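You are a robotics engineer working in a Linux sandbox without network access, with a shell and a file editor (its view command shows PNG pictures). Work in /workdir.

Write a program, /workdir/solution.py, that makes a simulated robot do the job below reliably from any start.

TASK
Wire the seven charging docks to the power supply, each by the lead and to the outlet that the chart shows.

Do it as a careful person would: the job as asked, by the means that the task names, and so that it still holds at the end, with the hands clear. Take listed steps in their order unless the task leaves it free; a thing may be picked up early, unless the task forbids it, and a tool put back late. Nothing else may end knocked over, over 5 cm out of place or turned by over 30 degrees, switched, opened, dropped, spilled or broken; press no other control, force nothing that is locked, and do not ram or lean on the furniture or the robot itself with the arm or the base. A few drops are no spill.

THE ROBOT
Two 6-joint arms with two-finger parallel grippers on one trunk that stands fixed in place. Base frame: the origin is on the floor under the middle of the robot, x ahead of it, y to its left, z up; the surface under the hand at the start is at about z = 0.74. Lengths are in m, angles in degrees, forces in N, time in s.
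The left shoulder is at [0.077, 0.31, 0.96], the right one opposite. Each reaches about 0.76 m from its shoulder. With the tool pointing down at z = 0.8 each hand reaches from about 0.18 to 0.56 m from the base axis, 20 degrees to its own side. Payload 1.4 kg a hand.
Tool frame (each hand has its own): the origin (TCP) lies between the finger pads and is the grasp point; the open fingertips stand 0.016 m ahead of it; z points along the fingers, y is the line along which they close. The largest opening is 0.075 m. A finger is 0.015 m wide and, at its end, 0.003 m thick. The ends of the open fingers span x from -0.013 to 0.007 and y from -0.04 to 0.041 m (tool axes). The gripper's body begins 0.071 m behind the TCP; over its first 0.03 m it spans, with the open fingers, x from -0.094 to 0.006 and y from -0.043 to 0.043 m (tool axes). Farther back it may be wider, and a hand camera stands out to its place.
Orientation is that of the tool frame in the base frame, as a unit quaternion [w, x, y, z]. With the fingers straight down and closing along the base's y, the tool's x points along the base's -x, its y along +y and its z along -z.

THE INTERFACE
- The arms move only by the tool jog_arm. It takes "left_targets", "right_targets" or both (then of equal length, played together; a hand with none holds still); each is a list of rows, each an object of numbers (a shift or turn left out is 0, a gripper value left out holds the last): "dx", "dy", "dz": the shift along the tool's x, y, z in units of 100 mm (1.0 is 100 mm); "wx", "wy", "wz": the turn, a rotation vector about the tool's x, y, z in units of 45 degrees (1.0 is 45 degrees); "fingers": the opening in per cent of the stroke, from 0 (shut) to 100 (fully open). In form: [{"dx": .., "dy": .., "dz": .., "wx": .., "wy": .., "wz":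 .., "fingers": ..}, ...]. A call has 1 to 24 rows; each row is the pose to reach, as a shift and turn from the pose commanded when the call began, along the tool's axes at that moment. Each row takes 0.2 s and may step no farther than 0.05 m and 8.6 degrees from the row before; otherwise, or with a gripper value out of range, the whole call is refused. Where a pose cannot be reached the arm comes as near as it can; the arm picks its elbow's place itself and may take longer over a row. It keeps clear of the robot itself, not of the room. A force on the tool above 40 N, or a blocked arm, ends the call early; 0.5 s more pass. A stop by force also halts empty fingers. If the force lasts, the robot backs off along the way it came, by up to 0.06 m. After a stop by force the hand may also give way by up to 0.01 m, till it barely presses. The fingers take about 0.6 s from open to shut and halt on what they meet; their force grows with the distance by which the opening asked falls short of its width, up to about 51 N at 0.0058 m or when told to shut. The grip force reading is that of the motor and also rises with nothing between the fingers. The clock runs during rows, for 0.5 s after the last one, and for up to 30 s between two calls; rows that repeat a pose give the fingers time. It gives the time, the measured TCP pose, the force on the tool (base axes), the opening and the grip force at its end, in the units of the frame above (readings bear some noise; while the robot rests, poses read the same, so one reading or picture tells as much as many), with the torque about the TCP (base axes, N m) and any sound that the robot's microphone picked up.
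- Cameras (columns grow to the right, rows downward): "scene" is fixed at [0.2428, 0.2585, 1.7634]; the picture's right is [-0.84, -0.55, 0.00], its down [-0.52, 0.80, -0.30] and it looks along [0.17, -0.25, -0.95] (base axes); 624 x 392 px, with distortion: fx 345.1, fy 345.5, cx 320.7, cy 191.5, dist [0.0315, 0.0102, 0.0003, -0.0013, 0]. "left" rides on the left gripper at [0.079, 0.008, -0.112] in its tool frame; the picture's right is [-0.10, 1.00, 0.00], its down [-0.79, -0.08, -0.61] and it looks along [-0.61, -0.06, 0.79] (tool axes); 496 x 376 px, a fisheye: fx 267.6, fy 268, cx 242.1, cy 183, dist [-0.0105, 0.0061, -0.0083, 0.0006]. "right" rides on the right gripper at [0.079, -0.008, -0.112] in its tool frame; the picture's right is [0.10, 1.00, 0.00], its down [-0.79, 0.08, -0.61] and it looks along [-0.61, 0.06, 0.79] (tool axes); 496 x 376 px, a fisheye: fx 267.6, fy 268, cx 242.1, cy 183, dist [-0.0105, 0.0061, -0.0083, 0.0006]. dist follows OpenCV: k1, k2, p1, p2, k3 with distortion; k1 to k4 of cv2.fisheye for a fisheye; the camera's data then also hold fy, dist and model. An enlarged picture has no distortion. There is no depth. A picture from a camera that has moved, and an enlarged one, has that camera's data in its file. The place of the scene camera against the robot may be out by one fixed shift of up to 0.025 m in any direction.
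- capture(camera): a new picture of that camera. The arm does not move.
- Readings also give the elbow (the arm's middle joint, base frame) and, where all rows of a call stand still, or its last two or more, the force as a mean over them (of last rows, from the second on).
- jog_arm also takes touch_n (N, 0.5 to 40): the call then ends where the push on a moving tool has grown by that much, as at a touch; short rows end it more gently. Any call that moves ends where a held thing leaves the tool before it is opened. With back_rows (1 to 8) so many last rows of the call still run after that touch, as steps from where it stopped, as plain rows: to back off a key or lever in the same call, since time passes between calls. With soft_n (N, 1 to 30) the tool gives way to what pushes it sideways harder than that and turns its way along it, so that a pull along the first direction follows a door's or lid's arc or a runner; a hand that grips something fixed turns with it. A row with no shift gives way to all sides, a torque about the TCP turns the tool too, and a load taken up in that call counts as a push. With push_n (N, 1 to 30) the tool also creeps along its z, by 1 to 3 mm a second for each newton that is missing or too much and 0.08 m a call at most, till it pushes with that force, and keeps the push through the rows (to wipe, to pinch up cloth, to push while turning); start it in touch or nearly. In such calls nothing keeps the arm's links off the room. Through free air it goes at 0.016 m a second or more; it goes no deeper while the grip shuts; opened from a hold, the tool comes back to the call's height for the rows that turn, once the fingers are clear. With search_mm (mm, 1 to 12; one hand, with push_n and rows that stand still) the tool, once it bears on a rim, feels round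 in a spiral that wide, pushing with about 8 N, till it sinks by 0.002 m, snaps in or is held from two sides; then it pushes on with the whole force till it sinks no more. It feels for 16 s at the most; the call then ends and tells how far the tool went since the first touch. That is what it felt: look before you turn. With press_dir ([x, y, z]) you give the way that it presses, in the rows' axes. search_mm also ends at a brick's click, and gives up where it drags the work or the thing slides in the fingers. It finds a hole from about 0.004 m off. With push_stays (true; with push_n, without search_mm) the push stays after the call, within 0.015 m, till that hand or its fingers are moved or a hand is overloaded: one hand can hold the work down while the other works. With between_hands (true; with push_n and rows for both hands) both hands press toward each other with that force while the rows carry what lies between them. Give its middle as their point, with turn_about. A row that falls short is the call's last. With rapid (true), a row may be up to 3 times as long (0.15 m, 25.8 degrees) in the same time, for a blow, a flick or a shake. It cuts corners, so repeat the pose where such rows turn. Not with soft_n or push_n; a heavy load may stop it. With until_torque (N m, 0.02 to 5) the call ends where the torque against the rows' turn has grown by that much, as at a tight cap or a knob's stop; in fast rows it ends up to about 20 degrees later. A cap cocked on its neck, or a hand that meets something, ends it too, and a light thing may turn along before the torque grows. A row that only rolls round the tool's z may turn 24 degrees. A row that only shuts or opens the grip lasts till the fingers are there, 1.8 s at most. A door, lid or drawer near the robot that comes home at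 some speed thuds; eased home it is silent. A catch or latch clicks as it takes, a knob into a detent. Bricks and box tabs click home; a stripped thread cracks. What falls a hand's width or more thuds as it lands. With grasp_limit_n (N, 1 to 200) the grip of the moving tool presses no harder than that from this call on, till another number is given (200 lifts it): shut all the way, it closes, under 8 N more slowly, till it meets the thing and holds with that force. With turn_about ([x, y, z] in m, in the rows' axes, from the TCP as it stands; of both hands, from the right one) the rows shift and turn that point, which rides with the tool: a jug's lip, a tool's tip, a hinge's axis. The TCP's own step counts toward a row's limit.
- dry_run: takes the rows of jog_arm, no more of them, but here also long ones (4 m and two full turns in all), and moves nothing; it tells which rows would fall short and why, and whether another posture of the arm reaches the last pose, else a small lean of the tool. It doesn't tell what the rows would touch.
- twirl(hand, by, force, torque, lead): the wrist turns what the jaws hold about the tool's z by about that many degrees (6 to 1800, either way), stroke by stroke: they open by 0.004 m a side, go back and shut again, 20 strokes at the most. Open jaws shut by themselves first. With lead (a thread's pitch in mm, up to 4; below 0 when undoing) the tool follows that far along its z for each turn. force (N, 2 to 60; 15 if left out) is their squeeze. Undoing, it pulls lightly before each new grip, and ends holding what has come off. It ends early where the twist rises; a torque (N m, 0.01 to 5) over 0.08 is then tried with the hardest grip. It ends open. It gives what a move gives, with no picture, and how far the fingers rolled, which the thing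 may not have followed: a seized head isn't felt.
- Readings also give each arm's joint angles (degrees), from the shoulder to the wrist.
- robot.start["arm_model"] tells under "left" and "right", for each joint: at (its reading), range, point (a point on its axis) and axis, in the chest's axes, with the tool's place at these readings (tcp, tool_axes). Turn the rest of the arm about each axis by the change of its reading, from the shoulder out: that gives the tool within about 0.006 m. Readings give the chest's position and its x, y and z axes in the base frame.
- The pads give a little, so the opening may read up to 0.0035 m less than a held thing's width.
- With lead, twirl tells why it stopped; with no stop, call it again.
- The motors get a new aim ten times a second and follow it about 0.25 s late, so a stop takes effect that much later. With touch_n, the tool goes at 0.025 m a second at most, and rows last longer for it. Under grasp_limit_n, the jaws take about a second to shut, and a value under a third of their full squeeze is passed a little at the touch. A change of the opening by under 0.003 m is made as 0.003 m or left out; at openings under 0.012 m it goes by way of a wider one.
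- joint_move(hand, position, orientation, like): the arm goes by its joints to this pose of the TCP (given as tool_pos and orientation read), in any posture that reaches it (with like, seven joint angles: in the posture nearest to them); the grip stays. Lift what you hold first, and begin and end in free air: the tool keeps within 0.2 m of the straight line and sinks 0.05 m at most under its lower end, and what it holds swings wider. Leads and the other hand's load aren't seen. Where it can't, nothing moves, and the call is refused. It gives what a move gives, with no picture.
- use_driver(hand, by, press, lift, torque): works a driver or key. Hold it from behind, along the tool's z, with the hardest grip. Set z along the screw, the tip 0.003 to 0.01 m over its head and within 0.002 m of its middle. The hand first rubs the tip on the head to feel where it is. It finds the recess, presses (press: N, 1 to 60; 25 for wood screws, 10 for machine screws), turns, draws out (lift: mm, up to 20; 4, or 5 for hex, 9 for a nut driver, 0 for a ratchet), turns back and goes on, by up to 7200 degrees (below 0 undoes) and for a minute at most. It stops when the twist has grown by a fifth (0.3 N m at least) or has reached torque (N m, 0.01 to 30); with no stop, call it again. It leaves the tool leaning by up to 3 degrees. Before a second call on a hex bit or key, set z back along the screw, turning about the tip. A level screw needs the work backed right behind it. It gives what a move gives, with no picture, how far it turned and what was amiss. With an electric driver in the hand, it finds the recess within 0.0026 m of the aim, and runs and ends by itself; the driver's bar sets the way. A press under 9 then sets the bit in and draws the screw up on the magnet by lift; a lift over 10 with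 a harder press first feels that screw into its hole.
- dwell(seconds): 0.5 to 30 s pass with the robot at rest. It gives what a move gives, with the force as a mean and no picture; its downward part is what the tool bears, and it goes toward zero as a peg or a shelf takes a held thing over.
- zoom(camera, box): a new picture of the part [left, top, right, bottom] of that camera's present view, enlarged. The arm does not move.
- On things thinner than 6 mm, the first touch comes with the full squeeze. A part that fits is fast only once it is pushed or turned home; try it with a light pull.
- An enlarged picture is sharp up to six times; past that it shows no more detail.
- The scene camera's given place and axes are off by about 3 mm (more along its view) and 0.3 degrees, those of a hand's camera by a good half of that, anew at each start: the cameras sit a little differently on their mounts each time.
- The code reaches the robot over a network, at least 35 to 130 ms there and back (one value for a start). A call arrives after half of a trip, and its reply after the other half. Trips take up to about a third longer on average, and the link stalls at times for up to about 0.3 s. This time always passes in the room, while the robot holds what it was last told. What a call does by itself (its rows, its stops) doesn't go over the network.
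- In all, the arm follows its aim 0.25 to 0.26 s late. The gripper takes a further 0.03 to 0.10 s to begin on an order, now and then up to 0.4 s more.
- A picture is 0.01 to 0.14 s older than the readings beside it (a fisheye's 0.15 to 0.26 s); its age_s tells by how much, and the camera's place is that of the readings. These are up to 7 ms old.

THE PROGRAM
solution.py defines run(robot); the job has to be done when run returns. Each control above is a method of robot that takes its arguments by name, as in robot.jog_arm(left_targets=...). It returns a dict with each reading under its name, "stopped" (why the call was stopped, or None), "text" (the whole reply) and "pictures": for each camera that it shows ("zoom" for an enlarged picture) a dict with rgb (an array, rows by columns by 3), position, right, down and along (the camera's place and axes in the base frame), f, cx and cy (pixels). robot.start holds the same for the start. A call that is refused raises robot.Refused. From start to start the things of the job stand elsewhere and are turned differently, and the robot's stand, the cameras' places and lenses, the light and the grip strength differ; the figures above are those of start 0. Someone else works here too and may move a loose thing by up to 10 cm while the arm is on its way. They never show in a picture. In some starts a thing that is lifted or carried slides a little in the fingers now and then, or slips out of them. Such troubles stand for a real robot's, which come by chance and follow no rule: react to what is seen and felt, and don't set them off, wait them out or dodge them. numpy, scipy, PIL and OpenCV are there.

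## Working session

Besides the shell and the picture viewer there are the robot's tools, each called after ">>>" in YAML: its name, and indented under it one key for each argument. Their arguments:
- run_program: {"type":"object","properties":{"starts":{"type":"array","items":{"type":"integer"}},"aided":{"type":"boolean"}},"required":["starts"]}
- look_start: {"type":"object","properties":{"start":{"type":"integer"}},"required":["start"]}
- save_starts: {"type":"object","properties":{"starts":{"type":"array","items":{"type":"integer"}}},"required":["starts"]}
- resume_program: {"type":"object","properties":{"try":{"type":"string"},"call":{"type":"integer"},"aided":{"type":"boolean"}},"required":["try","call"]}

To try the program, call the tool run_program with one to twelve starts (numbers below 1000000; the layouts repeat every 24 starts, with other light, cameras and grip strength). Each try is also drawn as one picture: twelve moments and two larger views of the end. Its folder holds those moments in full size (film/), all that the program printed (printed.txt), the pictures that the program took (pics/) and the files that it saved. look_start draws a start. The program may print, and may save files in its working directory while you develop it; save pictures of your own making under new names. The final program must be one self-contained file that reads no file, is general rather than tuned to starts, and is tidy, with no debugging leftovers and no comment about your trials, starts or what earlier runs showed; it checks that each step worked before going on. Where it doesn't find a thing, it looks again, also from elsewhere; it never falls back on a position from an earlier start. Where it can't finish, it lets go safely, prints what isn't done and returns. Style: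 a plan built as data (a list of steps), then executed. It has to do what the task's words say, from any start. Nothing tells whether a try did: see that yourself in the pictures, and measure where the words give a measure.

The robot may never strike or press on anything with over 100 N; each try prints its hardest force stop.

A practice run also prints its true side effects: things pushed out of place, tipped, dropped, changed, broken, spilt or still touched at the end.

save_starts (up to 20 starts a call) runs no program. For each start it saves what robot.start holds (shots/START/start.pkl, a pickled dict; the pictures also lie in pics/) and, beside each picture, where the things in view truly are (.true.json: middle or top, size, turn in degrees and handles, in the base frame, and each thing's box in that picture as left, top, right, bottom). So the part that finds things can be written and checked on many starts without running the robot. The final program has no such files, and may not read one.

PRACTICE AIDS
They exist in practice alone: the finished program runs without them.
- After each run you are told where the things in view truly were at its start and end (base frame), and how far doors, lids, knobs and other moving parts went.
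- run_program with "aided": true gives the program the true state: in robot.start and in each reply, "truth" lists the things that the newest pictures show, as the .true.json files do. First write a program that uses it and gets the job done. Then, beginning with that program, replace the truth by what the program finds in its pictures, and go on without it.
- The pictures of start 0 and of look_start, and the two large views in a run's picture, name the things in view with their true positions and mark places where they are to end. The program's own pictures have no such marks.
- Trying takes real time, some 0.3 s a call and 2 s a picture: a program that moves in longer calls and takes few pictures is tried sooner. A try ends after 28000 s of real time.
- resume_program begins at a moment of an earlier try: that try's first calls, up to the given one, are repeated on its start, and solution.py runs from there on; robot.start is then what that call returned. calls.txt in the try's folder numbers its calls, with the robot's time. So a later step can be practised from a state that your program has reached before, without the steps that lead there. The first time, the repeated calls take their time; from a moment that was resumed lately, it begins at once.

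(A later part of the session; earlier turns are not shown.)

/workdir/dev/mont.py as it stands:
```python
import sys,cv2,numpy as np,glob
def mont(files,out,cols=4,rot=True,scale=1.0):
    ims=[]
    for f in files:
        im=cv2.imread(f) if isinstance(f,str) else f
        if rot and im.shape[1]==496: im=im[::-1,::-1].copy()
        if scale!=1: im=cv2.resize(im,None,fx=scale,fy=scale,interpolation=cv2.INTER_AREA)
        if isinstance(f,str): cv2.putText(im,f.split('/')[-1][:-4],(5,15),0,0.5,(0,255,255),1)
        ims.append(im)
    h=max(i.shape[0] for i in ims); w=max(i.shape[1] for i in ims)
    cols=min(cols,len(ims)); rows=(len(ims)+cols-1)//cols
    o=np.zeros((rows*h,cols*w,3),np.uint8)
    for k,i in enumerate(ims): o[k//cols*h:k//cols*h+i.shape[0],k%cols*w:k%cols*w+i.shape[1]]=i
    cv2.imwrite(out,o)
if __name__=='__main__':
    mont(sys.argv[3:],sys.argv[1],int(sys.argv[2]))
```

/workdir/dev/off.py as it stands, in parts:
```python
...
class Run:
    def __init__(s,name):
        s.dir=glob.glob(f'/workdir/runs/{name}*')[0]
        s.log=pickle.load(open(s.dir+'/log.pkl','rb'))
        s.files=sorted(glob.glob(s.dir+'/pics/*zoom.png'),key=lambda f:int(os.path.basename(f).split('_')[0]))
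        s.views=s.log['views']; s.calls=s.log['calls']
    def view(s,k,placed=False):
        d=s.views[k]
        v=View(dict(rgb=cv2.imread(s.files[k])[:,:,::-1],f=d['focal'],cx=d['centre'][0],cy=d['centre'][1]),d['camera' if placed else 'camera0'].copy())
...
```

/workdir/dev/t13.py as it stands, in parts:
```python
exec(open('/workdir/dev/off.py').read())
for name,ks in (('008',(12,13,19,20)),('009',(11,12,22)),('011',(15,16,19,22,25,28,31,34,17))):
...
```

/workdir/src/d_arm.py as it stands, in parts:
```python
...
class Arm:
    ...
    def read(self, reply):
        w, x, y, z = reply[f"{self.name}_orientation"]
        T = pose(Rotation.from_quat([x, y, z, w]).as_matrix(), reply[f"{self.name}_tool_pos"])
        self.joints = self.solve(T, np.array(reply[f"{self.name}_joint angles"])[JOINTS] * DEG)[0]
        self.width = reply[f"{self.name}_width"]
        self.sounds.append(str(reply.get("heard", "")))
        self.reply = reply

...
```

>>> run_program:
  starts: [16,0,6,21]

```text
start 16: the program ran to its end; ended at 1682 s after 1761 calls; force stops 1, the hardest at 51 N; side effects: cp scrubber tipped; cp scrubber was pushed out of place; picture: runs/012_start16/film.png
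truly, at the start (base frame, m): red lead middle [0.399, 0.104, 0.744]; red plug middle [0.505, 0.149, 0.747], turned 102.0 degrees; red plug middle [0.515, 0.104, 0.747], turned 102.0 degrees; blue lead middle [0.274, 0.101, 0.743]; blue plug middle [0.39, 0.087, 0.747], turned 72.0 degrees; blue plug middle [0.376, 0.045, 0.747], turned 74.0 degrees; yellow lead middle [0.327, 0.012, 0.743]; yellow plug middle [0.443, 0.027, 0.747], turned 88.0 degrees; yellow plug middle [0.44, -0.018, 0.747], turned 86.0 degrees; green lead middle [0.313, -0.165, 0.743]; green plug middle [0.41, -0.1, 0.747], turned 113.0 degrees; green plug middle [0.428, -0.142, 0.747], turned 113.0 degrees; white lead middle [0.267, -0.24, 0.743]; white plug middle [0.373, -0.189, 0.747], turned 105.0 degrees; white plug middle [0.384, -0.233, 0.747], turned 105.0 degrees; orange lead middle [0.265, -0.334, 0.743]
truly, at the end (base frame, m): red lead middle [0.422, -0.004, 0.796]; red plug middle [0.556, 0.06, 0.819], turned 89.0 degrees; red plug middle [0.481, 0.0, 0.764], turned 90.0 degrees; blue lead middle [0.421, -0.041, 0.798]; blue plug middle [0.481, -0.08, 0.764], turned 90.0 degrees; blue plug middle [0.554, -0.061, 0.799], turned 57.0 degrees; yellow lead middle [0.412, -0.127, 0.765]; yellow plug middle [0.481, -0.239, 0.764], turned 88.0 degrees; yellow plug middle [0.481, -0.049, 0.747], turned 148.0 degrees; green lead middle [0.367, -0.113, 0.751]; green plug middle [0.481, -0.04, 0.764], turned 90.0 degrees; green plug middle [0.471, -0.165, 0.747], turned 96.0 degrees; white lead middle [0.35, -0.153, 0.748]; white plug middle [0.481, -0.12, 0.764], turned 90.0 degrees; white plug middle [0.426, -0.26, 0.748], turned 52.0 degrees; orange lead middle [0.432, -0.319, 0.763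]
 p-1.7) tilt 30 reverse False direct True flanks 0.0 back 0.0 along 0.009000000000000001
[c1538 v145] hover (-66.9 -137.1 -17.2 h-35.0 p-1.3) 0.87
[c1544 v145] down [-7.89  2.29  8.58]
[c1545 v145] grip 0.0
[c1545 v145] TROUBLE the fingers did not close on the white plug alone
not done: connect white scanner dock
[c1551 v145] ===== connect ('green', 'torch dock') 0
[c1561 v146] survey left 2 green []
[c1570 v147] survey left 0 green []
[c1579 v148] survey left 150 green []
[c1589 v149] survey right -150 green ['(-22.5 -44.7 -18.5 h10.4 p-3.6)']
[c1598 v150] choice right (-22.5 -44.2 -18.5 h7.8 p0.2) tilt 30 reverse False direct False flanks 0.69 back 0.33 along 0.009000000000000001
[c1607 v151] hover (-21.8 -44.3 -18.0 h7.2 p0.1) 0.74
[c1613 v151] down [-7.34  3.21 11.3 ]
[c1614 v151] grip 0.0136
[c1623 v152] held (13.1 1.5 -25.7 h0.5 p2.6) 0.2 expected (14.6 0.0 -26.0 h0.0 p0.0)
[c1623 v152] TROUBLE the green plug sits badly in the fingers
[c1629 v152] ===== connect ('green', 'torch dock') 1
[c1635 v153] survey right -45 green []
[c1638 v154] survey left 0 green []
[c1648 v155] survey right -150 green ['(-22.7 -44.0 -18.4 h8.6 p-2.8)']
[c1657 v156] TROUBLE the green plug is no longer where it was
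[c1657 v156] ===== connect ('green', 'torch dock') 2
[c1665 v157] survey right -44 green []
[c1675 v158] survey left 0 green []
[c1685 v159] survey right -150 green ['(-22.7 -43.8 -18.3 h8.7 p-3.3)']
[c1687 v160] TROUBLE the green plug is no longer where it was
not done: connect green torch dock
[c1688 v160] ===== connect ('red', 'radio dock') 0
[c1698 v161] survey left 226 red ['(-27.8 156.3 -19.7 h36.8 p-5.5)']
[c1707 v162] choice left (-26.3 160.8 -19.6 h42.5 p-1.1) tilt 30 reverse False direct True flanks 0.0 back 0.0 along 0.009000000000000001
[c1716 v163] hover (-27.7 158.7 -18.7 h42.0 p0.8) 1.0
[c1722 v163] down [ 1.6  -0.71  1.58]
[c1723 v163] grip 0.0134
[c1732 v164] held (11.2 0.7 -10.5 h-0.3 p0.8) 0.61 expected (7.9 0.0 -11.7 h0.0 p0.0)
[c1744 v166] held (11.0 0.9 -10.5 h-0.1 p0.9) 0.65 expected (11.2 0.7 -10.5 h-0.3 p0.8)
[c1744 v166] socket 0.45 [0.   1.56 0.92] tip [-11.12  -1.24   1.12]
[c1747 v166] near [-5.81  0.33  0.18]
[c1748 v166] poke [ 5.27 -0.53  0.25]
[c1749 v166]   push (3, 4) [6.44 0.03 1.58]  
[c1750 v166]   push (7, 10, 12, 12) [10.77  1.84  2.21]  
[c1751 v166]   push (15, 18, 20, 20) [19.62  3.14  3.29] snap 
[c1757 v167] shortfall radio dock (3.8 -2.5 1.0 h-0.6 p-0.1) 1.0
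[c1759 v167] ===== finish () 0
real time 2478 in calls 2434

start 0: the program ran to its end; ended at 1587 s after 1566 calls; force stops 0; side effects: none; picture: runs/012_start0/film.png
truly, at the start (base frame, m): red lead middle [0.388, 0.211, 0.743]; red plug middle [0.491, 0.24, 0.747], turned 111.0 degrees; red plug middle [0.508, 0.196, 0.747], turned 111.0 degrees; blue lead middle [0.257, 0.156, 0.743]; blue plug middle [0.37, 0.186, 0.747], turned 94.0 degrees; blue plug middle [0.373, 0.141, 0.747], turned 94.0 degrees; yellow lead middle [0.337, 0.069, 0.743]; yellow plug middle [0.451, 0.094, 0.747], turned 91.0 degrees; yellow plug middle [0.452, 0.048, 0.747], turned 91.0 degrees; green lead middle [0.311, -0.025, 0.743]; green plug middle [0.423, 0.01, 0.747], turned 96.0 degrees; green plug middle [0.427, -0.036, 0.747], turned 96.0 degrees; white lead middle [0.291, -0.103, 0.743]; white plug middle [0.407, -0.091, 0.747], turned 84.0 degrees; white plug middle [0.403, -0.137, 0.747], turned 84.0 degrees; orange lead middle [0.329, -0.184, 0.743]
truly, at the end (base frame, m): red lead middle [0.378, 0.104, 0.753]; red plug middle [0.48, 0.099, 0.764], turned 92.0 degrees; red plug middle [0.481, 0.16, 0.747], turned 144.0 degrees; blue lead middle [0.424, 0.013, 0.765]; blue plug middle [0.556, -0.02, 0.819], turned 89.0 degrees; blue plug middle [0.474, -0.006, 0.747], turned 120.0 degrees; yellow lead middle [0.441, -0.019, 0.781]; yellow plug middle [0.488, 0.138, 0.748], turned 160.0 degrees; yellow plug middle [0.556, -0.109, 0.819], turned 89.0 degrees; green lead middle [0.35, 0.042, 0.746]; green plug middle [0.477, 0.06, 0.764], turned 90.0 degrees; green plug middle [0.437, -0.045, 0.748], turned 67.0 degrees; white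 lead middle [0.352, -0.021, 0.748]; white plug middle [0.475, -0.018, 0.766], turned 85.0 degrees; white plug middle [0.416, -0.139, 0.748], turned 41.0 degrees; orange lead middle [0.44, -0.209, 0.779]
hover (-56.1 -25.3 -17.5 h-24.7 p0.6) 1.0
[c1396 v135] down [-5.55 21.34 12.5 ]
[c1397 v135] grip 0.0022
[c1397 v135] TROUBLE the fingers did not close on the green plug alone
[c1402 v135] ===== connect ('green', 'torch dock') 1
[c1411 v136] survey left -22 green ['(-55.9 -26.5 -19.0 h-21.4 p-4.6)']
[c1415 v137] choice left (-54.8 -26.0 -18.4 h-22.7 p0.3) tilt 30 reverse False direct True flanks 0.0 back 0.0 along 0.009000000000000001
[c1417 v138] hover (-55.1 -27.4 -17.3 h-22.6 p0.5) 0.87
[c1423 v138] down [-8.06 23.41 10.93]
[c1424 v138] grip 0.002
[c1424 v138] TROUBLE the fingers did not close on the green plug alone
[c1429 v138] ===== connect ('green', 'torch dock') 2
[c1433 v139] survey left -26 green ['(-56.2 -26.7 -19.1 h-21.7 p-5.5)']
[c1439 v140] choice left (-54.4 -26.6 -18.1 h-22.9 p0.7) tilt 30 reverse False direct True flanks 0.0 back 0.0 along 0.009000000000000001
[c1445 v141] hover (-56.1 -27.2 -17.4 h-22.9 p0.6) 1.0
[c1451 v141] down [-8.39 24.59 10.07]
[c1452 v141] grip 0.002
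[c1452 v141] TROUBLE the fingers did not close on the green plug alone
not done: connect green torch dock
[c1458 v141] ===== connect ('red', 'radio dock') 0
[c1460 v142] survey left 159 red ['(-12.6 181.9 -18.8 h51.2 p-4.7)']
[c1469 v143] choice left (-11.6 182.6 -19.8 h54.6 p-1.0) tilt 30 reverse False direct True flanks 0.81 back 0.03 along 0.007
[c1478 v144] hover (-11.8 181.9 -19.0 h54.3 p0.8) 0.89
[c1484 v144] down [-12.05  21.21  24.02]
[c1485 v144] grip 0.0
[c1485 v144] TROUBLE the fingers did not close on the red plug alone
[c1490 v144] ===== connect ('red', 'radio dock') 1
[c1494 v145] survey left 182 red ['(-12.0 179.4 -19.2 h49.7 p-5.7)']
[c1503 v146] choice left (-11.7 182.9 -19.5 h54.7 p-0.8) tilt 30 reverse False direct True flanks 0.81 back 0.03 along 0.007
[c1512 v147] hover (-11.8 182.2 -19.1 h54.4 p0.6) 0.89
[c1518 v147] down [-10.91  20.66  22.09]
[c1519 v147] grip 0.0
[c1519 v147] TROUBLE the fingers did not close on the red plug alone
[c1524 v147] ===== connect ('red', 'radio dock') 2
[c1533 v148] survey left 179 red ['(-12.5 179.1 -19.0 h50.5 p-4.7)']
[c1542 v149] choice left (-11.8 182.9 -19.6 h54.5 p-1.0) tilt 30 reverse False direct True flanks 0.81 back 0.03 along 0.007
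[c1551 v150] hover (-11.3 182.8 -19.0 h54.5 p0.7) 0.91
[c1557 v150] down [-9.7  21.16 24.14]
[c1558 v150] grip 0.0
[c1558 v150] TROUBLE the fingers did not close on the red plug alone
not done: connect red radio dock
[c1564 v150] ===== finish () 0
real time 2332 in calls 2291

start 6: the program crashed; ended at 961 s after 1036 calls; force stops 0; side effects: none; picture: runs/012_start6/film.png
truly, at the start (base frame, m): red lead middle [0.417, 0.108, 0.743]; red plug middle [0.497, 0.195, 0.747], turned 124.0 degrees; red plug middle [0.523, 0.156, 0.747], turned 124.0 degrees; blue lead middle [0.287, 0.154, 0.743]; blue plug middle [0.393, 0.103, 0.747], turned 53.0 degrees; blue plug middle [0.365, 0.068, 0.747], turned 55.0 degrees; yellow lead middle [0.286, 0.03, 0.743]; yellow plug middle [0.402, 0.011, 0.747], turned 69.0 degrees; yellow plug middle [0.385, -0.032, 0.747], turned 69.0 degrees; green lead middle [0.351, -0.059, 0.743]; green plug middle [0.466, -0.082, 0.747], turned 68.0 degrees; green plug middle [0.449, -0.124, 0.747], turned 68.0 degrees; white lead middle [0.31, -0.226, 0.743]; white plug middle [0.424, -0.198, 0.747], turned 92.0 degrees; white plug middle [0.426, -0.244, 0.747], turned 92.0 degrees; orange lead middle [0.335, -0.32, 0.745]
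truly, at the end (base frame, m): red lead middle [0.388, 0.054, 0.747]; red plug middle [0.481, 0.0, 0.765], turned 90.0 degrees; red plug middle [0.488, 0.129, 0.748], turned 126.0 degrees; blue lead middle [0.409, -0.158, 0.758]; blue plug middle [0.481, -0.08, 0.764], turned 91.0 degrees; blue plug middle [0.295, -0.132, 0.748], turned -102.0 degrees; yellow lead middle [0.427, -0.181, 0.773]; yellow plug middle [0.556, -0.21, 0.819], turned 90.0 degrees; yellow plug middle [0.481, -0.24, 0.764], turned 90.0 degrees; green lead middle [0.365, -0.051, 0.747]; green plug middle [0.472, -0.07, 0.747], turned 74.0 degrees; green plug middle [0.481, -0.04, 0.764], turned 91.0 degrees; white lead middle [0.359, -0.148, 0.746]; white plug middle [0.481, -0.12, 0.764], turned 90.0 degrees; white plug middle [0.452, -0.239, 0.748], turned 58.0 degrees; orange lead middle [0.437, -0.307, 0.775]
0000000001
[c970 v103] hover (-200.4 -12.4 -17.9 h167.7 p0.3) 0.83
[c972 v103] down [ 3.45  6.85 43.21]
[c973 v103] grip 0.0
[c973 v103] TROUBLE the fingers did not close on the blue plug alone
[c978 v103] ===== connect ('blue', 'scrubber dock') 1
[c982 v104] survey right -12 blue ['(-200.5 -12.3 -18.7 h166.8 p-0.5)']
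[c991 v105] choice right (-201.9 -11.1 -19.0 h167.8 p0.4) tilt 30 reverse True direct False flanks 0.18 back 0.01 along 0.009000000000000001
[c995 v106] hover (-199.5 -12.9 -18.2 h167.6 p0.5) 0.83
[c1000 v106] down [-0.73 -0.3  43.91]
[c1001 v106] grip 0.0
[c1001 v106] TROUBLE the fingers did not close on the blue plug alone
[c1006 v106] ===== connect ('blue', 'scrubber dock') 2
[c1015 v107] survey right -12 blue ['(-199.2 -12.6 -20.3 h166.8 p-7.2)']
[c1024 v108] choice right (-202.1 -11.8 -18.5 h168.0 p0.8) tilt 30 reverse True direct False flanks 0.33 back 0.02 along 0.009000000000000001
[c1026 v109] hover (-198.1 -10.3 -17.4 h167.6 p0.3) 0.83
[c1032 v109] down [-18.52  -6.52  44.62]
[c1033 v109] grip 0.0
[c1033 v109] TROUBLE the fingers did not close on the blue plug alone
real time 1552 in calls 1520
Traceback (most recent call last):
  File "solution.py", line 1121, in run
    getattr(job, name)(*arguments)
    ~~~~~~~~~~~~~~~~~~^^^^^^^^^^^^
  File "solution.py", line 1069, in connect
    hold = self.pick(arm, colour, plug, hold)
  File "solution.py", line 965, in pick
    raise Trouble(f"the fingers did not close on the {colour} plug alone")
<run_path>.Trouble: the fingers did not close on the blue plug alone

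During handling of the above exception, another exception occurred:

Traceback (most recent call last):
  File "solution.py", line 1162, in run
    _run(_Rec(robot))
    ~~~~^^^^^^^^^^^^^
  File "solution.py", line 1125, in run
    job.recover()
    ~~~~~~~~~~~^^
  File "solution.py", line 1094, in recover
    self.let_go(arm)
    ~~~~~~~~~~~^^^^^
  File "solution.py", line 1000, in let_go
    arm.move(shifted(arm.tool, UP * 35 * MM - arm.tool[:3, 2] * 15 * MM), pace=12 * MM)
    ~~~~~~~~^^^^^^^^^^^^^^^^^^^^^^^^^^^^^^^^^^^^^^^^^^^^^^^^^^^^^^^^^^^^^^^^^^^^^^^^^^^
  File "solution.py", line 650, in move
    raise Trouble(f"the {self.name} arm does not reach there")
<run_path>.Trouble: the right arm does not reach there

start 21: the program crashed; ended at 1183 s after 1193 calls; force stops 0; side effects: none; picture: runs/012_start21/film.png
truly, at the start (base frame, m): red lead middle [0.291, 0.261, 0.743]; red plug middle [0.4, 0.304, 0.747], turned 100.0 degrees; red plug middle [0.408, 0.258, 0.747], turned 100.0 degrees; blue lead middle [0.3, 0.182, 0.743]; blue plug middle [0.416, 0.203, 0.747], turned 89.0 degrees; blue plug middle [0.415, 0.157, 0.747], turned 89.0 degrees; yellow lead middle [0.275, 0.058, 0.743]; yellow plug middle [0.389, 0.084, 0.747], turned 92.0 degrees; yellow plug middle [0.391, 0.038, 0.747], turned 92.0 degrees; green lead middle [0.343, -0.012, 0.743]; green plug middle [0.458, 0.009, 0.747], turned 89.0 degrees; green plug middle [0.458, -0.037, 0.747], turned 89.0 degrees; white lead middle [0.258, -0.13, 0.743]; white plug middle [0.364, -0.08, 0.747], turned 104.0 degrees; white plug middle [0.375, -0.124, 0.747], turned 104.0 degrees; orange lead middle [0.343, -0.156, 0.748]
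truly, at the end (base frame, m): red lead middle [0.409, -0.061, 0.806]; red plug middle [0.382, 0.076, 0.753], turned 61.0 degrees; red plug middle [0.483, -0.04, 0.775], turned 159.0 degrees; blue lead middle [0.401, -0.024, 0.797]; blue plug middle [0.41, 0.088, 0.752], turned 133.0 degrees; blue plug middle [0.476, 0.019, 0.763], turned 94.0 degrees; yellow lead middle [0.429, -0.094, 0.807]; yellow plug middle [0.481, -0.14, 0.764], turned 89.0 degrees; yellow plug middle [0.556, -0.11, 0.819], turned 90.0 degrees; green lead middle [0.388, -0.022, 0.795]; green plug middle [0.481, 0.06, 0.764], turned 90.0 degrees; green plug middle [0.471, -0.064, 0.747], turned 91.0 degrees; white lead middle [0.4, -0.061, 0.801]; white plug middle [0.473, -0.045, 0.747], turned 115.0 degrees; white plug middle [0.481, -0.02, 0.764], turned 90.0 degrees; orange lead middle [0.368, -0.109, 0.75]
 -0.51]
[c1132 v107] poke [3.74 0.07 1.15]
[c1133 v107]   push (3, 4) [ 5.19 -0.07  2.2 ]  
[c1134 v107]   push (7, 10, 12, 12) [10.14 -0.64  3.8 ]  
[c1135 v107]   push (15, 18, 20, 20) [18.64 -1.05  5.34] snap 
[c1146 v108] shortfall battery dock (3.4 2.9 0.5 h0.1 p0.8) 1.0
[c1148 v108] ===== connect ('blue', 'scrubber dock') 0
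[c1153 v109] survey left 168 blue ['(-84.0 108.1 -19.9 h96.3 p-2.2)']
[c1163 v110] choice right (-91.0 116.6 -16.2 h84.2 p-16.4) tilt 30 reverse False direct True flanks 0.04 back 0.0 along 0.013000000000000001
[c1172 v111] hover (-89.9 114.2 -14.0 h84.5 p-17.9) 1.0
[c1178 v111] down [5.53 1.77 4.83]
[c1179 v111] grip 0.0136
[c1188 v112] held (10.3 0.5 -14.9 h0.3 p-1.6) 0.7 expected (12.4 0.0 -15.5 h0.0 p0.0)
[c1188 v112] TROUBLE the right arm does not reach there
real time 2046 in calls 2014
Traceback (most recent call last):
  File "solution.py", line 1121, in run
    getattr(job, name)(*arguments)
    ~~~~~~~~~~~~~~~~~~^^^^^^^^^^^^
  File "solution.py", line 1078, in connect
    self.insert(arm, colour, socket, hold)
    ~~~~~~~~~~~^^^^^^^^^^^^^^^^^^^^^^^^^^^
  File "solution.py", line 1006, in insert
    self.carry(arm, hold, seated(socket, 42 * MM), seated(socket, 22 * MM), height=height)
    ~~~~~~~~~~^^^^^^^^^^^^^^^^^^^^^^^^^^^^^^^^^^^^^^^^^^^^^^^^^^^^^^^^^^^^^^^^^^^^^^^^^^^^
  File "solution.py", line 987, in carry
    if arm.move(*(tool_for(plug, hold) for plug in way), pace=25 * MM):
       ~~~~~~~~^^^^^^^^^^^^^^^^^^^^^^^^^^^^^^^^^^^^^^^^^^^^^^^^^^^^^^^
  File "solution.py", line 650, in move
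    raise Trouble(f"the {self.name} arm does not reach there")
<run_path>.Trouble: the right arm does not reach there

During handling of the above exception, another exception occurred:

Traceback (most recent call last):
  File "solution.py", line 1162, in run
    _run(_Rec(robot))
    ~~~~^^^^^^^^^^^^^
  File "solution.py", line 1125, in run
    job.recover()
    ~~~~~~~~~~~^^
  File "solution.py", line 1095, in recover
    arm.move(shifted(arm.tool, UP * max(0, 110 * MM - arm.tool[2, 3])))
    ~~~~~~~~^^^^^^^^^^^^^^^^^^^^^^^^^^^^^^^^^^^^^^^^^^^^^^^^^^^^^^^^^^^
  File "solution.py", line 650, in move
    raise Trouble(f"the {self.name} arm does not reach there")
<run_path>.Trouble: the right arm does not reach there
```

```bash
cd /workdir; grep -v survey runs/012_start16/printed.txt | cut -c1-140 | head -150
```

```text
[c0 v-1] ===== get_bearings ('left',) 0
[c67 v9] ===== get_bearings ('right',) 0
[c151 v19] ===== connect ('red', 'outlet 1') 0
[c160 v21] choice left (22.4 226.0 -18.2 h12.2 p-0.3) tilt 30 reverse False direct True flanks 0.0 back 0.0 along 0.009000000000000001
[c169 v22] hover (21.6 223.2 -17.4 h11.7 p0.3) 1.0
[c174 v22] down [0.13 0.05 0.66]
[c175 v22] grip 0.0134
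[c177 v23] held (10.8 0.7 -10.2 h-0.0 p2.1) 0.61 expected (7.1 0.0 -11.0 h0.0 p0.0)
[c182 v25] held (10.2 0.7 -10.3 h-0.0 p1.9) 0.67 expected (10.8 0.7 -10.2 h-0.0 p2.1)
[c182 v25] socket 0.74 [0.   1.42 0.46] tip [-14.94   1.27  -3.26]
[c187 v25] near [-2.93  0.19 -0.19]
[c188 v25] poke [ 3.44 -0.01 -0.5 ]
[c189 v25]   push (3, 4) [5.12 1.13 0.17]  
[c190 v25]   push (7, 10, 12, 12) [12.59  3.11  1.8 ]  
[c191 v25]   push (15, 18, 20, 20) [20.29  4.6   3.14] snap 
[c202 v26] shortfall outlet 1 (3.0 -1.8 1.0 h0.0 p0.7) 1.0
[c204 v26] ===== connect ('green', 'outlet 2') 0
[c223 v28] choice right (-83.3 21.2 -19.0 h22.7 p-0.6) tilt 30 reverse False direct True flanks 0.0 back 0.0 along 0.009000000000000001
[c232 v29] hover (-83.9 22.2 -17.9 h22.6 p0.5) 1.0
[c234 v29] down [ 1.67 -0.51  3.99]
[c235 v29] grip 0.0134
[c244 v30] held (8.4 0.7 -13.6 h-0.0 p1.4) 0.7 expected (7.0 0.0 -14.2 h0.0 p0.0)
[c261 v32] held (8.6 0.7 -13.4 h0.1 p1.7) 0.74 expected (8.4 0.7 -13.6 h-0.0 p1.4)
[c261 v32] socket 0.75 [ 0.   -0.78  0.81] tip [-14.41   0.5   -0.35]
[c266 v32] near [-6.55  1.41  0.23]
[c267 v32] poke [ 3.66 -0.99 -0.18]
[c268 v32]   push (3, 4) [ 5.97 -0.88  1.32]  
[c269 v32]   push (7, 10, 12, 12) [10.71 -0.15  0.91]  
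[c270 v32]   push (15, 18, 20, 20) [16.03  0.26  0.76] snap stopped in row 4 (right hand): the arm was blocked; the commanded pose is now th
[c281 v33] shortfall outlet 2 (3.0 2.4 0.7 h-0.1 p0.1) 1.0
[c283 v33] ===== connect ('white', 'outlet 4') 0
[c298 v35] choice right (-122.6 -66.8 -17.3 h15.3 p-3.1) tilt 30 reverse False direct True flanks 0.0 back 0.0 along 0.009000000000000001
[c307 v36] hover (-123.2 -68.0 -16.4 h15.1 p-1.2) 0.85
[c313 v36] down [2.38 0.61 1.74]
[c314 v36] grip 0.0134
[c323 v37] held (7.5 0.6 -12.1 h0.7 p1.4) 0.48 expected (3.8 0.0 -12.1 h0.0 p0.0)
[c326 v39] held (8.1 0.7 -12.4 h0.5 p2.1) 0.72 expected (7.5 0.6 -12.1 h0.7 p1.4)
[c326 v39] socket 0.68 [ 0.   -0.51  0.96] tip [-10.93  -3.25   0.17]
[c329 v39] near [-5.72 -0.5   0.32]
[c330 v39] poke [ 2.03 -0.16 -3.31]
[c331 v39]   push (3, 4) [ 4.82 -0.08 -0.14]  
[c332 v39]   push (7, 10, 12, 12) [ 9.8  -0.16  1.22]  
[c333 v39]   push (15, 18, 20, 20) [13.94  0.07  0.9 ] snap stopped in row 4 (right hand): the arm was blocked; the commanded pose is now th
[c344 v40] shortfall outlet 4 (1.9 2.2 0.7 h-0.4 p0.2) 1.0
[c346 v40] ===== connect ('blue', 'outlet 3') 0
[c364 v42] choice right (-101.0 207.7 -17.8 h-18.2 p0.0) tilt 30 reverse False direct True flanks 0.0 back 0.0 along 0.009000000000000001
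[c373 v43] hover (-103.2 207.8 -16.4 h-18.0 p0.7) 1.0
[c379 v43] down [1.82 0.42 3.43]
[c380 v43] grip 0.0134
[c389 v44] held (9.6 0.7 -13.5 h-0.2 p1.7) 0.67 expected (6.9 0.0 -13.8 h0.0 p0.0)
[c406 v46] held (9.8 0.8 -13.5 h-0.1 p2.1) 0.72 expected (9.6 0.7 -13.5 h-0.2 p1.7)
[c406 v46] socket 0.73 [ 0.   -0.46  0.66] tip [-11.56   1.37  -1.45]
[c410 v46] near [-5.82 -0.27 -0.13]
[c411 v46] poke [4.4  0.04 1.3 ]
[c412 v46]   push (3, 4) [6.05 0.18 1.73]  
[c413 v46]   push (7, 10, 12, 12) [11.78 -0.27  1.08]  
[c414 v46]   push (15, 18, 20, 20) [15.76 -0.13  0.98] snap stopped in row 4 (right hand): the arm was blocked; the commanded pose is now th
[c425 v47] shortfall outlet 3 (2.4 2.6 0.6 h-0.1 p-0.2) 1.0
[c427 v47] ===== connect ('purple', 'outlet 5') 0
[c445 v49] choice right (-0.7 -249.6 -18.1 h4.5 p-0.7) tilt 30 reverse False direct True flanks 0.0 back 0.0 along 0.009000000000000001
[c454 v50] hover (-1.4 -251.6 -17.0 h4.4 p-0.1) 1.0
[c456 v50] down [0.83 0.33 2.65]
[c457 v50] grip 0.0134
[c466 v51] held (8.7 0.7 -12.3 h-0.2 p0.9) 0.65 expected (5.6 0.0 -12.8 h0.0 p0.0)
[c483 v53] held (8.9 0.7 -12.3 h0.1 p1.1) 0.7 expected (8.7 0.7 -12.3 h-0.2 p0.9)
[c483 v53] socket 0.67 [ 0.   -0.35  0.46] tip [-10.24   1.36  -0.61]
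[c488 v53] near [-3.83 -0.39  0.19]
[c489 v53] poke [ 3.48 -0.29 -0.75]
[c490 v53]   push (3, 4) [ 5.33 -0.36 -0.03]  
[c491 v53]   push (7, 10, 12, 12) [10.   -0.69  1.13]  
[c492 v53]   push (15, 18, 20, 20) [14.92 -0.2   0.99] snap stopped in row 4 (right hand): the arm was blocked; the commanded pose is now th
[c503 v54] shortfall outlet 5 (2.1 2.2 0.5 h-0.1 p0.4) 1.0
[c505 v54] ===== connect ('orange', 'outlet 6') 0
[c523 v56] choice right (-124.0 -159.9 -18.4 h15.2 p-2.0) tilt 30 reverse False direct True flanks 0.0 back 0.0 along 0.009000000000000001
[c532 v57] hover (-124.3 -161.4 -17.5 h14.9 p-0.6) 1.0
[c538 v57] down [ 3.33 -0.54  2.45]
[c539 v57] grip 0.0134
[c548 v58] held (6.8 0.7 -11.9 h-0.0 p0.8) 0.69 expected (3.1 0.0 -12.5 h0.0 p0.0)
[c565 v60] held (7.0 0.8 -12.0 h0.1 p1.2) 0.69 expected (6.8 0.7 -11.9 h-0.0 p0.8)
[c565 v60] socket 0.41 [ 0.   -0.11  0.35] tip [-11.22   1.16   2.36]
[c571 v60] near [-5.99  0.31  0.54]
[c572 v60] poke [ 3.13 -0.73 -1.14]
[c573 v60]   push (3, 4) [ 5.44 -0.02  0.43]  
[c574 v60]   push (7, 10, 12, 12) [ 5.64 -0.12  0.13]  stopped in row 4 (right hand): the arm was blocked; the commanded pose is now the mea
[c584 v61] held (7.1 0.8 -12.1 h0.2 p1.4) 0.69 expected (7.0 0.8 -12.0 h0.1 p1.2)
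[c584 v61] socket 0.57 [ 0.   -0.51  0.41] tip [-11.77  -1.11   0.56]
[c589 v61] near [-4.46  0.25  0.46]
[c590 v61] poke [ 4.19 -0.22  1.04]
[c591 v61]   push (3, 4) [5.07 0.37 0.28]  
[c592 v61]   push (7, 10, 12, 12) [9.43 0.01 1.91]  
[c593 v61]   push (15, 18, 20, 20) [14.34 -0.04  0.99] snap stopped in row 4 (right hand): the arm was blocked; the commanded pose is now th
[c604 v62] shortfall outlet 6 (2.1 2.1 0.5 h0.0 p0.0) 1.0
[c606 v62] ===== connect ('yellow', 'outlet 7') 0
[c619 v64] choice right (-47.1 145.4 -17.2 h4.3 p-0.9) tilt 30 reverse False direct True flanks 0.0 back 0.0 along 0.009000000000000001
[c628 v65] hover (-49.0 146.6 -16.5 h4.4 p-0.1) 1.0
[c633 v65] down [1.96 0.34 2.44]
[c634 v65] grip 0.0134
[c643 v66] held (9.0 0.8 -12.3 h-0.1 p3.3) 0.74 expected (5.8 0.0 -12.8 h0.0 p0.0)
[c660 v68] held (9.0 0.9 -12.4 h0.0 p3.7) 0.72 expected (9.0 0.8 -12.3 h-0.1 p3.3)
[c660 v68] socket 0.66 [ 0.   -0.48  0.03] tip [-14.91   4.07  -1.22]
[c663 v68] near [-1.04  0.38  0.56]
[c664 v68] poke [ 1.4  -1.13 -2.66]
[c665 v68]   push (3, 4) [4.52 0.01 0.33]  
[c666 v68]   push (7, 10, 12, 12) [11.   -0.14  1.49]  
[c667 v68]   push (15, 18, 20, 20) [10.27  0.05  1.01]  stopped in row 4 (right hand): the arm was blocked; the commanded pose is now the me
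[c668 v68]   push (12, 18, 23, 25, 25) [14.26  0.34  0.94] snap stopped in row 9 (right hand): the arm was blocked; the commanded pose is no
[c679 v69] shortfall outlet 7 (2.6 2.2 0.4 h-1.0 p-0.2) 1.0
[c681 v69] ===== connect ('yellow', 'mister dock') 0
[c690 v70] TROUBLE no hand can get at the yellow plug
[c690 v70] ===== connect ('yellow', 'mister dock') 1
[c708 v72] TROUBLE the yellow plug is no longer where it was
[c708 v72] ===== connect ('yellow', 'mister dock') 2
[c726 v74] TROUBLE the yellow plug is no longer where it was
not done: connect yellow mister dock
[c732 v74] ===== connect ('orange', 'pager dock') 0
[c750 v76] choice right (-84.7 -191.4 -18.7 h-23.9 p-1.0) tilt 30 reverse False direct True flanks 0.0 back 0.27 along 0.009000000000000001
[c759 v77] hover (-84.8 -189.7 -17.4 h-23.5 p-0.4) 0.83
[c764 v77] down [ 7.69 -0.76  2.51]
[c765 v77] grip 0.0134
[c774 v78] held (3.2 0.9 -12.3 h0.3 p0.7) 0.57 expected (1.4 0.0 -12.7 h0.0 p0.0)
[c774 v78] relay to (-120.0 -220.0 -17.5 h0.0 p0.0)
[c797 v80] choice right (-105.1 -224.4 -18.4 h-37.5 p-1.1) tilt 30 reverse False direct True flanks 0.0 back 0.0 along 0.009000000000000001
[c806 v81] hover (-105.3 -222.5 -17.4 h-37.4 p-0.2) 1.0
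[c809 v81] down [10.92  0.06  5.96]
[c810 v81] grip 0.0134
[c819 v82] held (3.0 0.9 -15.8 h-0.3 p-0.3) 0.7 expected (-1.5 0.0 -16.3 h0.0 p0.0)
[c836 v84] held (3.2 0.9 -15.8 h-0.5 p0.2) 0.74 expected (3.0 0.9 -15.8 h-0.3 p-0.3)
[c836 v84] socket 0.22 [0. 0. 0.] tip [-10.04  -1.87   8.21]
[c841 v84] near [-7.59 -0.41  0.59]
[c842 v84] poke [4.52 0.44 2.19]
[c843 v84]   push (3, 4) [5.31 0.08 2.71]  
[c844 v84]   push (7, 10, 12, 12) [7.26 2.7  1.03]  stopped in row 4 (right hand): the arm was blocked; the commanded pose is now the measur
[c854 v85] held (3.2 0.8 -15.9 h-0.3 p0.1) 0.74 expected (3.2 0.9 -15.8 h-0.5 p0.2)
[c854 v85] socket 0.77 [0.   2.41 1.48] tip [-12.52  -0.08  -2.71]
[c860 v85] near [-3.13 -0.71  0.49]
[c861 v85] poke [3.75 3.51 0.17]
[c862 v85]   push (3, 4) [5.4  2.52 4.36]  
[c863 v85]   push (7, 10, 12, 12) [7.81 2.73 5.56]  
[c873 v86] held (3.3 0.8 -15.9 h-0.1 p0.2) 0.74 expected (3.2 0.8 -15.9 h-0.3 p0.1)
[c873 v86] socket 0.77 [0.   2.64 3.3 ] tip [-13.97  -0.62  -3.96]
[c876 v86] near [-5.53  0.29 -0.09]
[c877 v86] poke [3.94 1.71 1.28]
[c878 v86]   push (3, 4) [5.6  0.92 3.81]  
[c879 v86]   push (7, 10, 12, 12) [8.34 1.24 4.88]  
[c889 v87] held (3.3 0.9 -15.9 h-0.0 p0.2) 0.74 expected (3.3 0.8 -15.9 h-0.1 p0.2)
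[c889 v87] socket 0.77 [ 0.    2.62 -0.57] tip [-13.2   -0.84  -0.13]
[c894 v87] near [-1.81  0.21  0.07]
[c895 v87] poke [ 4.1  -0.55  0.76]
[c896 v87]   push (3, 4) [ 6.48 -0.05  1.59]  
[c897 v87]   push (7, 10, 12, 12) [11.77  0.63  3.2 ]  
```

View /workdir/runs/012_start16/film.png

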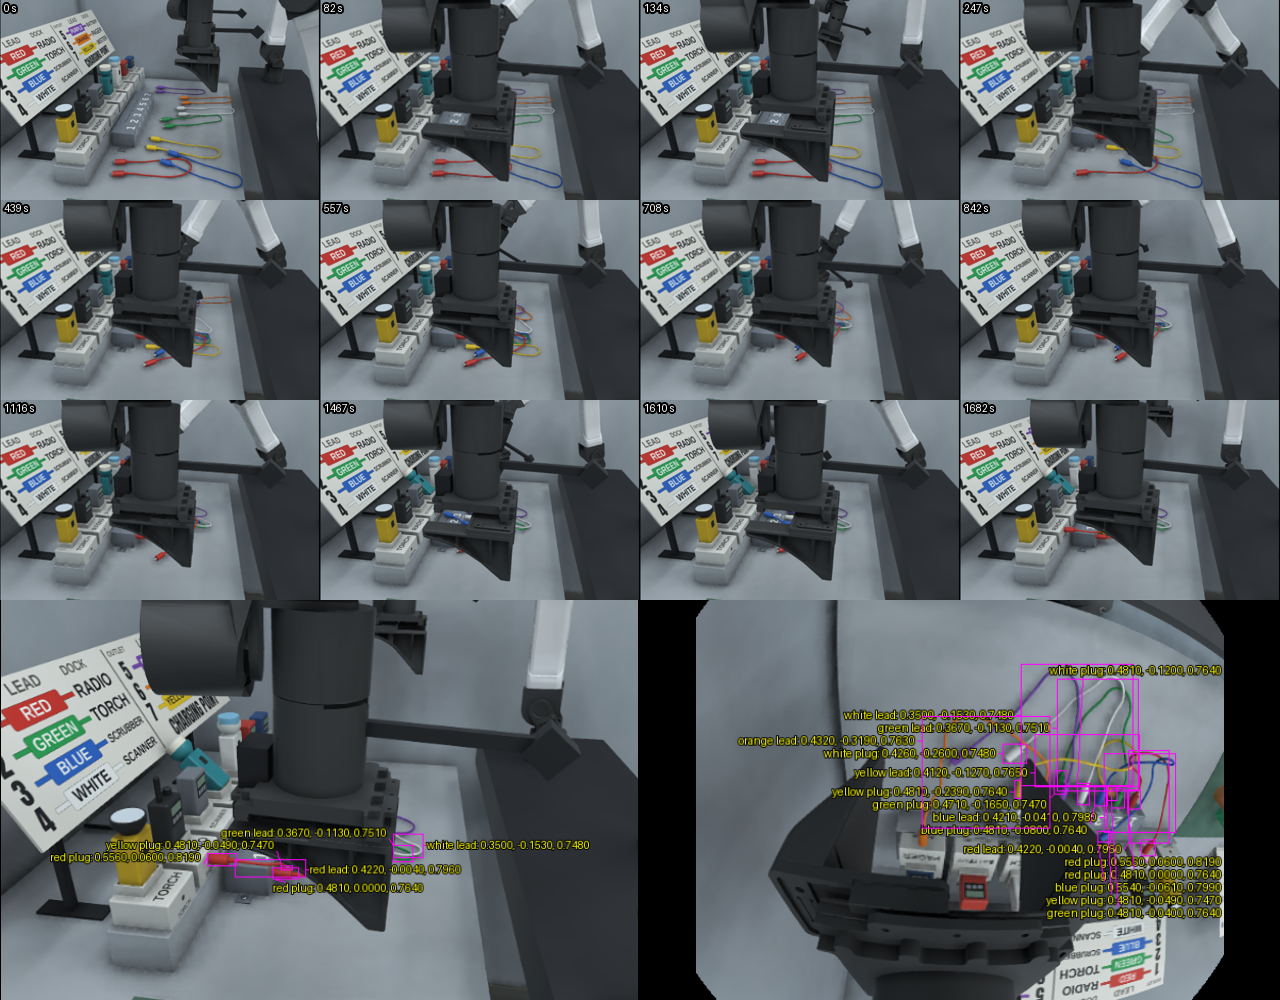

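```bash
cd /workdir && python3 - <<'EOF'
s=open('dev/off.py').read()
s=s.replace("        s.views=s.log['views']; s.calls=s.log['calls']\n","""        s.views=s.log['views']; s.calls=s.log['calls']
        z=np.cumsum([c[0]=='zoom' for c in s.calls]); s.files=[s.files[z[d['n']-1]-1] for d in s.views]
""")
open('dev/off.py','w').write(s)
EOF
cat > dev/vw.py <<'EOF'
exec(open('/workdir/dev/off.py').read())
ims=[]
for a in sys.argv[2:]:
    if 'start' in a: r=Run(a); continue
    im=cv2.imread(r.files[int(a)])[::-1,::-1].copy()
    cv2.putText(im,r.dir.split('/')[-1]+' v'+a+' '+r.views[int(a)]['tag'].split('/')[-1],(5,15),0,0.5,(0,255,255),1); ims.append(im)
mont(ims,'/workdir/v/a.png',int(sys.argv[1]),rot=False)
EOF
sed -n '/c897/,$p' runs/012_start16/printed.txt | cut -c1-150 | grep -v "near\|poke\|hover" | head -120; python3 dev/vw.py 3 012_start16 27 34 41 48 63 70
```

```text
[c897 v87]   push (7, 10, 12, 12) [11.77  0.63  3.2 ]  
[c898 v87]   push (15, 18, 20, 20) [15.08  0.8   2.3 ] snap stopped in row 4 (right hand): the arm was blocked; the commanded pose is now the measured
[c909 v88] shortfall pager dock (4.2 -0.0 0.7 h-0.1 p0.8) 1.0
[c911 v88] ===== connect ('purple', 'battery dock') 0
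[c920 v89] survey right -215 purple ['(-57.9 -238.6 -18.0 h-41.6 p-3.4)']
[c929 v90] choice right (-56.1 -240.9 -18.8 h-45.9 p-0.7) tilt 30 reverse False direct True flanks 0.63 back 0.19 along 0.007
[c944 v91] down [ 6.6  -1.05 -0.09]
[c945 v91] grip 0.0134
[c954 v92] held (2.4 0.8 -12.9 h-0.0 p-1.0) 0.61 expected (1.2 0.0 -13.8 h0.0 p0.0)
[c954 v92] relay to (-60.0 -280.0 -17.5 h0.0 p0.0)
[c968 v93] survey right -280 purple ['(-61.4 -268.7 -18.2 h-41.6 p-2.2)']
[c977 v94] choice right (-61.0 -267.0 -18.6 h-41.7 p-0.7) tilt 30 reverse False direct True flanks 0.01 back 0.29 along 0.009000000000000001
[c992 v95] down [11.12 -1.02  3.61]
[c993 v95] too wide 0.0146
[c996 v95] grip 0.0138
[c1005 v96] held (3.6 0.9 -16.2 h-0.8 p-1.3) 0.74 expected (2.0 0.0 -17.3 h0.0 p0.0)
[c1005 v96] relay to (-60.0 -220.0 -17.5 h0.0 p0.0)
[c1019 v97] survey right -220 purple ['(-33.5 -200.7 -19.0 h-13.3 p-6.3)']
[c1028 v98] choice right (-34.9 -197.9 -18.0 h-14.9 p-2.7) tilt 30 reverse False direct True flanks 0.0 back 0.0 along 0.009000000000000001
[c1043 v99] down [16.85 12.18  3.04]
[c1044 v99] grip 0.0
[c1044 v99] TROUBLE the fingers did not close on the purple plug alone
[c1049 v99] ===== connect ('purple', 'battery dock') 1
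[c1058 v100] survey right -201 purple ['(-38.4 -212.6 -19.2 h-23.9 p-6.4)']
[c1067 v101] choice right (-38.3 -209.5 -18.3 h-25.3 p-2.3) tilt 30 reverse False direct True flanks 0.0 back 0.0 along 0.009000000000000001
[c1082 v102] down [16.65 11.64  3.1 ]
[c1083 v102] grip 0.0
[c1083 v102] TROUBLE the fingers did not close on the purple plug alone
[c1088 v102] ===== connect ('purple', 'battery dock') 2
[c1097 v103] survey right -213 purple ['(-43.2 -219.4 -19.3 h-30.1 p-6.6)']
[c1106 v104] choice right (-42.9 -217.3 -18.4 h-32.4 p-2.5) tilt 30 reverse False direct True flanks 0.0 back 0.0 along 0.009000000000000001
[c1121 v105] down [18.38 13.44  3.55]
[c1122 v105] grip 0.0
[c1122 v105] TROUBLE the fingers did not close on the purple plug alone
not done: connect purple battery dock
[c1128 v105] ===== connect ('blue', 'scrubber dock') 0
[c1137 v106] survey right 100 blue ['(-72.0 140.0 -19.5 h58.5 p-7.1)']
[c1146 v107] choice right (-72.8 139.0 -18.2 h59.2 p-4.0) tilt 30 reverse False direct True flanks 0.0 back 0.0 along 0.009000000000000001
[c1161 v108] down [ 8.94 10.18 10.54]
[c1162 v108] grip 0.0131
[c1171 v109] held (-4.0 1.2 -18.8 h-2.0 p-6.0) 0.91 expected (-3.2 0.0 -21.3 h0.0 p0.0)
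[c1188 v111] held (-5.1 1.0 -17.3 h-1.7 p-6.4) 0.87 expected (-4.0 1.2 -18.8 h-2.0 p-6.0)
[c1188 v111] socket 0.54 [ 0.   -0.04  1.01] tip [-9.39  9.    9.98]
[c1199 v111]   push (3, 4) [ 4.87  9.71 12.16]  
[c1200 v111]   push (7, 10, 12, 12) [ 7.51  8.93 13.73]  
[c1210 v112] held (-5.6 0.9 -17.1 h-1.3 p-6.7) 0.85 expected (-5.1 1.0 -17.3 h-1.7 p-6.4)
[c1210 v112] socket 0.3 [-0.   -0.08  1.06] tip [-10.54   7.01   6.75]
[c1221 v112]   push (3, 4) [ 4.44 10.54 10.2 ]  
[c1222 v112]   push (7, 10, 12, 12) [ 6.96  9.94 11.55]  
[c1232 v113] held (-5.7 0.8 -17.1 h-1.0 p-6.6) 0.83 expected (-5.6 0.9 -17.1 h-1.3 p-6.7)
[c1232 v113] socket 0.3 [-0.   -0.54  5.15] tip [-7.95  7.29  3.64]
[c1243 v113]   push (3, 4) [16.71 13.57 25.43]  
[c1244 v113]   push (7, 10, 12, 12) [52.23 11.77 55.49]  
[c1245 v113]   push (15, 18, 20, 20) [117.75   2.32 140.86]  
[c1246 v113]   push (12, 18, 23, 25, 25) [132.72  -6.08 165.76]  
[c1247 v113]   push (12, 18, 24, 30, 30) [145.77 -14.65 196.  ]  
[c1258 v114] shortfall scrubber dock (0.0 0.0 0.0 h0.0 p0.0) 0.0
[c1258 v114] TROUBLE the blue plug did not stay in scrubber dock
[c1258 v114] ===== connect ('blue', 'scrubber dock') 1
[c1267 v115] survey right 0 blue []
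[c1276 v116] survey right 0 blue []
[c1285 v117] survey right -150 blue []
[c1294 v118] survey right 150 blue []
[c1303 v119] survey right -300 blue []
[c1313 v120] survey left 300 blue []
[c1323 v121] survey right 0 blue []
[c1332 v122] survey right -150 blue []
[c1341 v123] survey right 150 blue []
[c1345 v124] survey right -300 blue []
[c1350 v125] survey left 300 blue []
[c1350 v125] TROUBLE no loose blue plug is in sight
[c1350 v125] ===== connect ('blue', 'scrubber dock') 2
[c1355 v126] survey right 0 blue []
[c1364 v127] survey right 0 blue []
[c1373 v128] survey right -150 blue []
[c1382 v129] survey right 150 blue []
[c1391 v130] survey right -300 blue []
[c1398 v131] survey left 300 blue []
[c1401 v132] survey right 0 blue []
[c1410 v133] survey right -150 blue []
[c1419 v134] survey right 150 blue []
[c1428 v135] survey right -300 blue []
[c1431 v136] survey left 300 blue []
[c1431 v136] TROUBLE no loose blue plug is in sight
not done: connect blue scrubber dock
[c1432 v136] ===== connect ('white', 'scanner dock') 0
[c1442 v137] survey right -87 white ['(-66.5 -135.7 -18.7 h-30.1 p-5.2)']
[c1451 v138] choice right (-65.8 -137.1 -18.5 h-32.2 p-0.5) tilt 30 reverse False direct True flanks 0.0 back 0.0 along 0.009000000000000001
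[c1466 v139] down [-6.07  3.54 10.99]
[c1467 v139] grip 0.0
[c1467 v139] TROUBLE the fingers did not close on the white plug alone
[c1472 v139] ===== connect ('white', 'scanner dock') 1
[c1481 v140] survey right -136 white ['(-66.0 -135.4 -19.1 h-29.8 p-5.4)']
[c1490 v141] choice right (-65.5 -136.7 -17.8 h-32.5 p-1.4) tilt 30 reverse False direct True flanks 0.0 back 0.0 along 0.009000000000000001
[c1505 v142] down [-12.12   1.64   8.57]
[c1506 v142] grip 0.0
[c1506 v142] TROUBLE the fingers did not close on the white plug alone
[c1511 v142] ===== connect ('white', 'scanner dock') 2
[c1520 v143] survey right -135 white ['(-66.3 -138.4 -19.3 h-32.4 p-5.1)']
[c1529 v144] choice right (-66.2 -139.2 -18.0 h-35.4 p-1.7) tilt 30 reverse False direct True flanks 0.0 back 0.0 along 0.009000000000000001
[c1544 v145] down [-7.89  2.29  8.58]
[c1545 v145] grip 0.0
[c1545 v145] TROUBLE the fingers did not close on the white plug alone
not done: connect white scanner dock
[c1551 v145] ===== connect ('green', 'torch dock') 0
[c1561 v146] survey left 2 green []
[c1570 v147] survey left 0 green []
[c1579 v148] survey left 150 green []
[c1589 v149] survey right -150 green ['(-22.5 -44.7 -18.5 h10.4 p-3.6)']
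[c1598 v150] choice right (-22.5 -44.2 -18.5 h7.8 p0.2) tilt 30 reverse False direct False flanks 0.69 back 0.33 along 0.009000000000000001
[c1613 v151] down [-7.34  3.21 11.3 ]
[c1614 v151] grip 0.0136
[c1623 v152] held (13.1 1.5 -25.7 h0.5 p2.6) 0.2 expected (14.6 0.0 -26.0 h0.0 p0.0)
[c1623 v152] TROUBLE the green plug sits badly in the fingers
[c1629 v152] ===== connect ('green', 'torch dock') 1
[c1635 v153] survey right -45 green []
[c1638 v154] survey left 0 green []
[c1648 v155] survey right -150 green ['(-22.7 -44.0 -18.4 h8.6 p-2.8)']
[c1657 v156] TROUBLE the green plug is no longer where it was
[c1657 v156] ===== connect ('green', 'torch dock') 2
```

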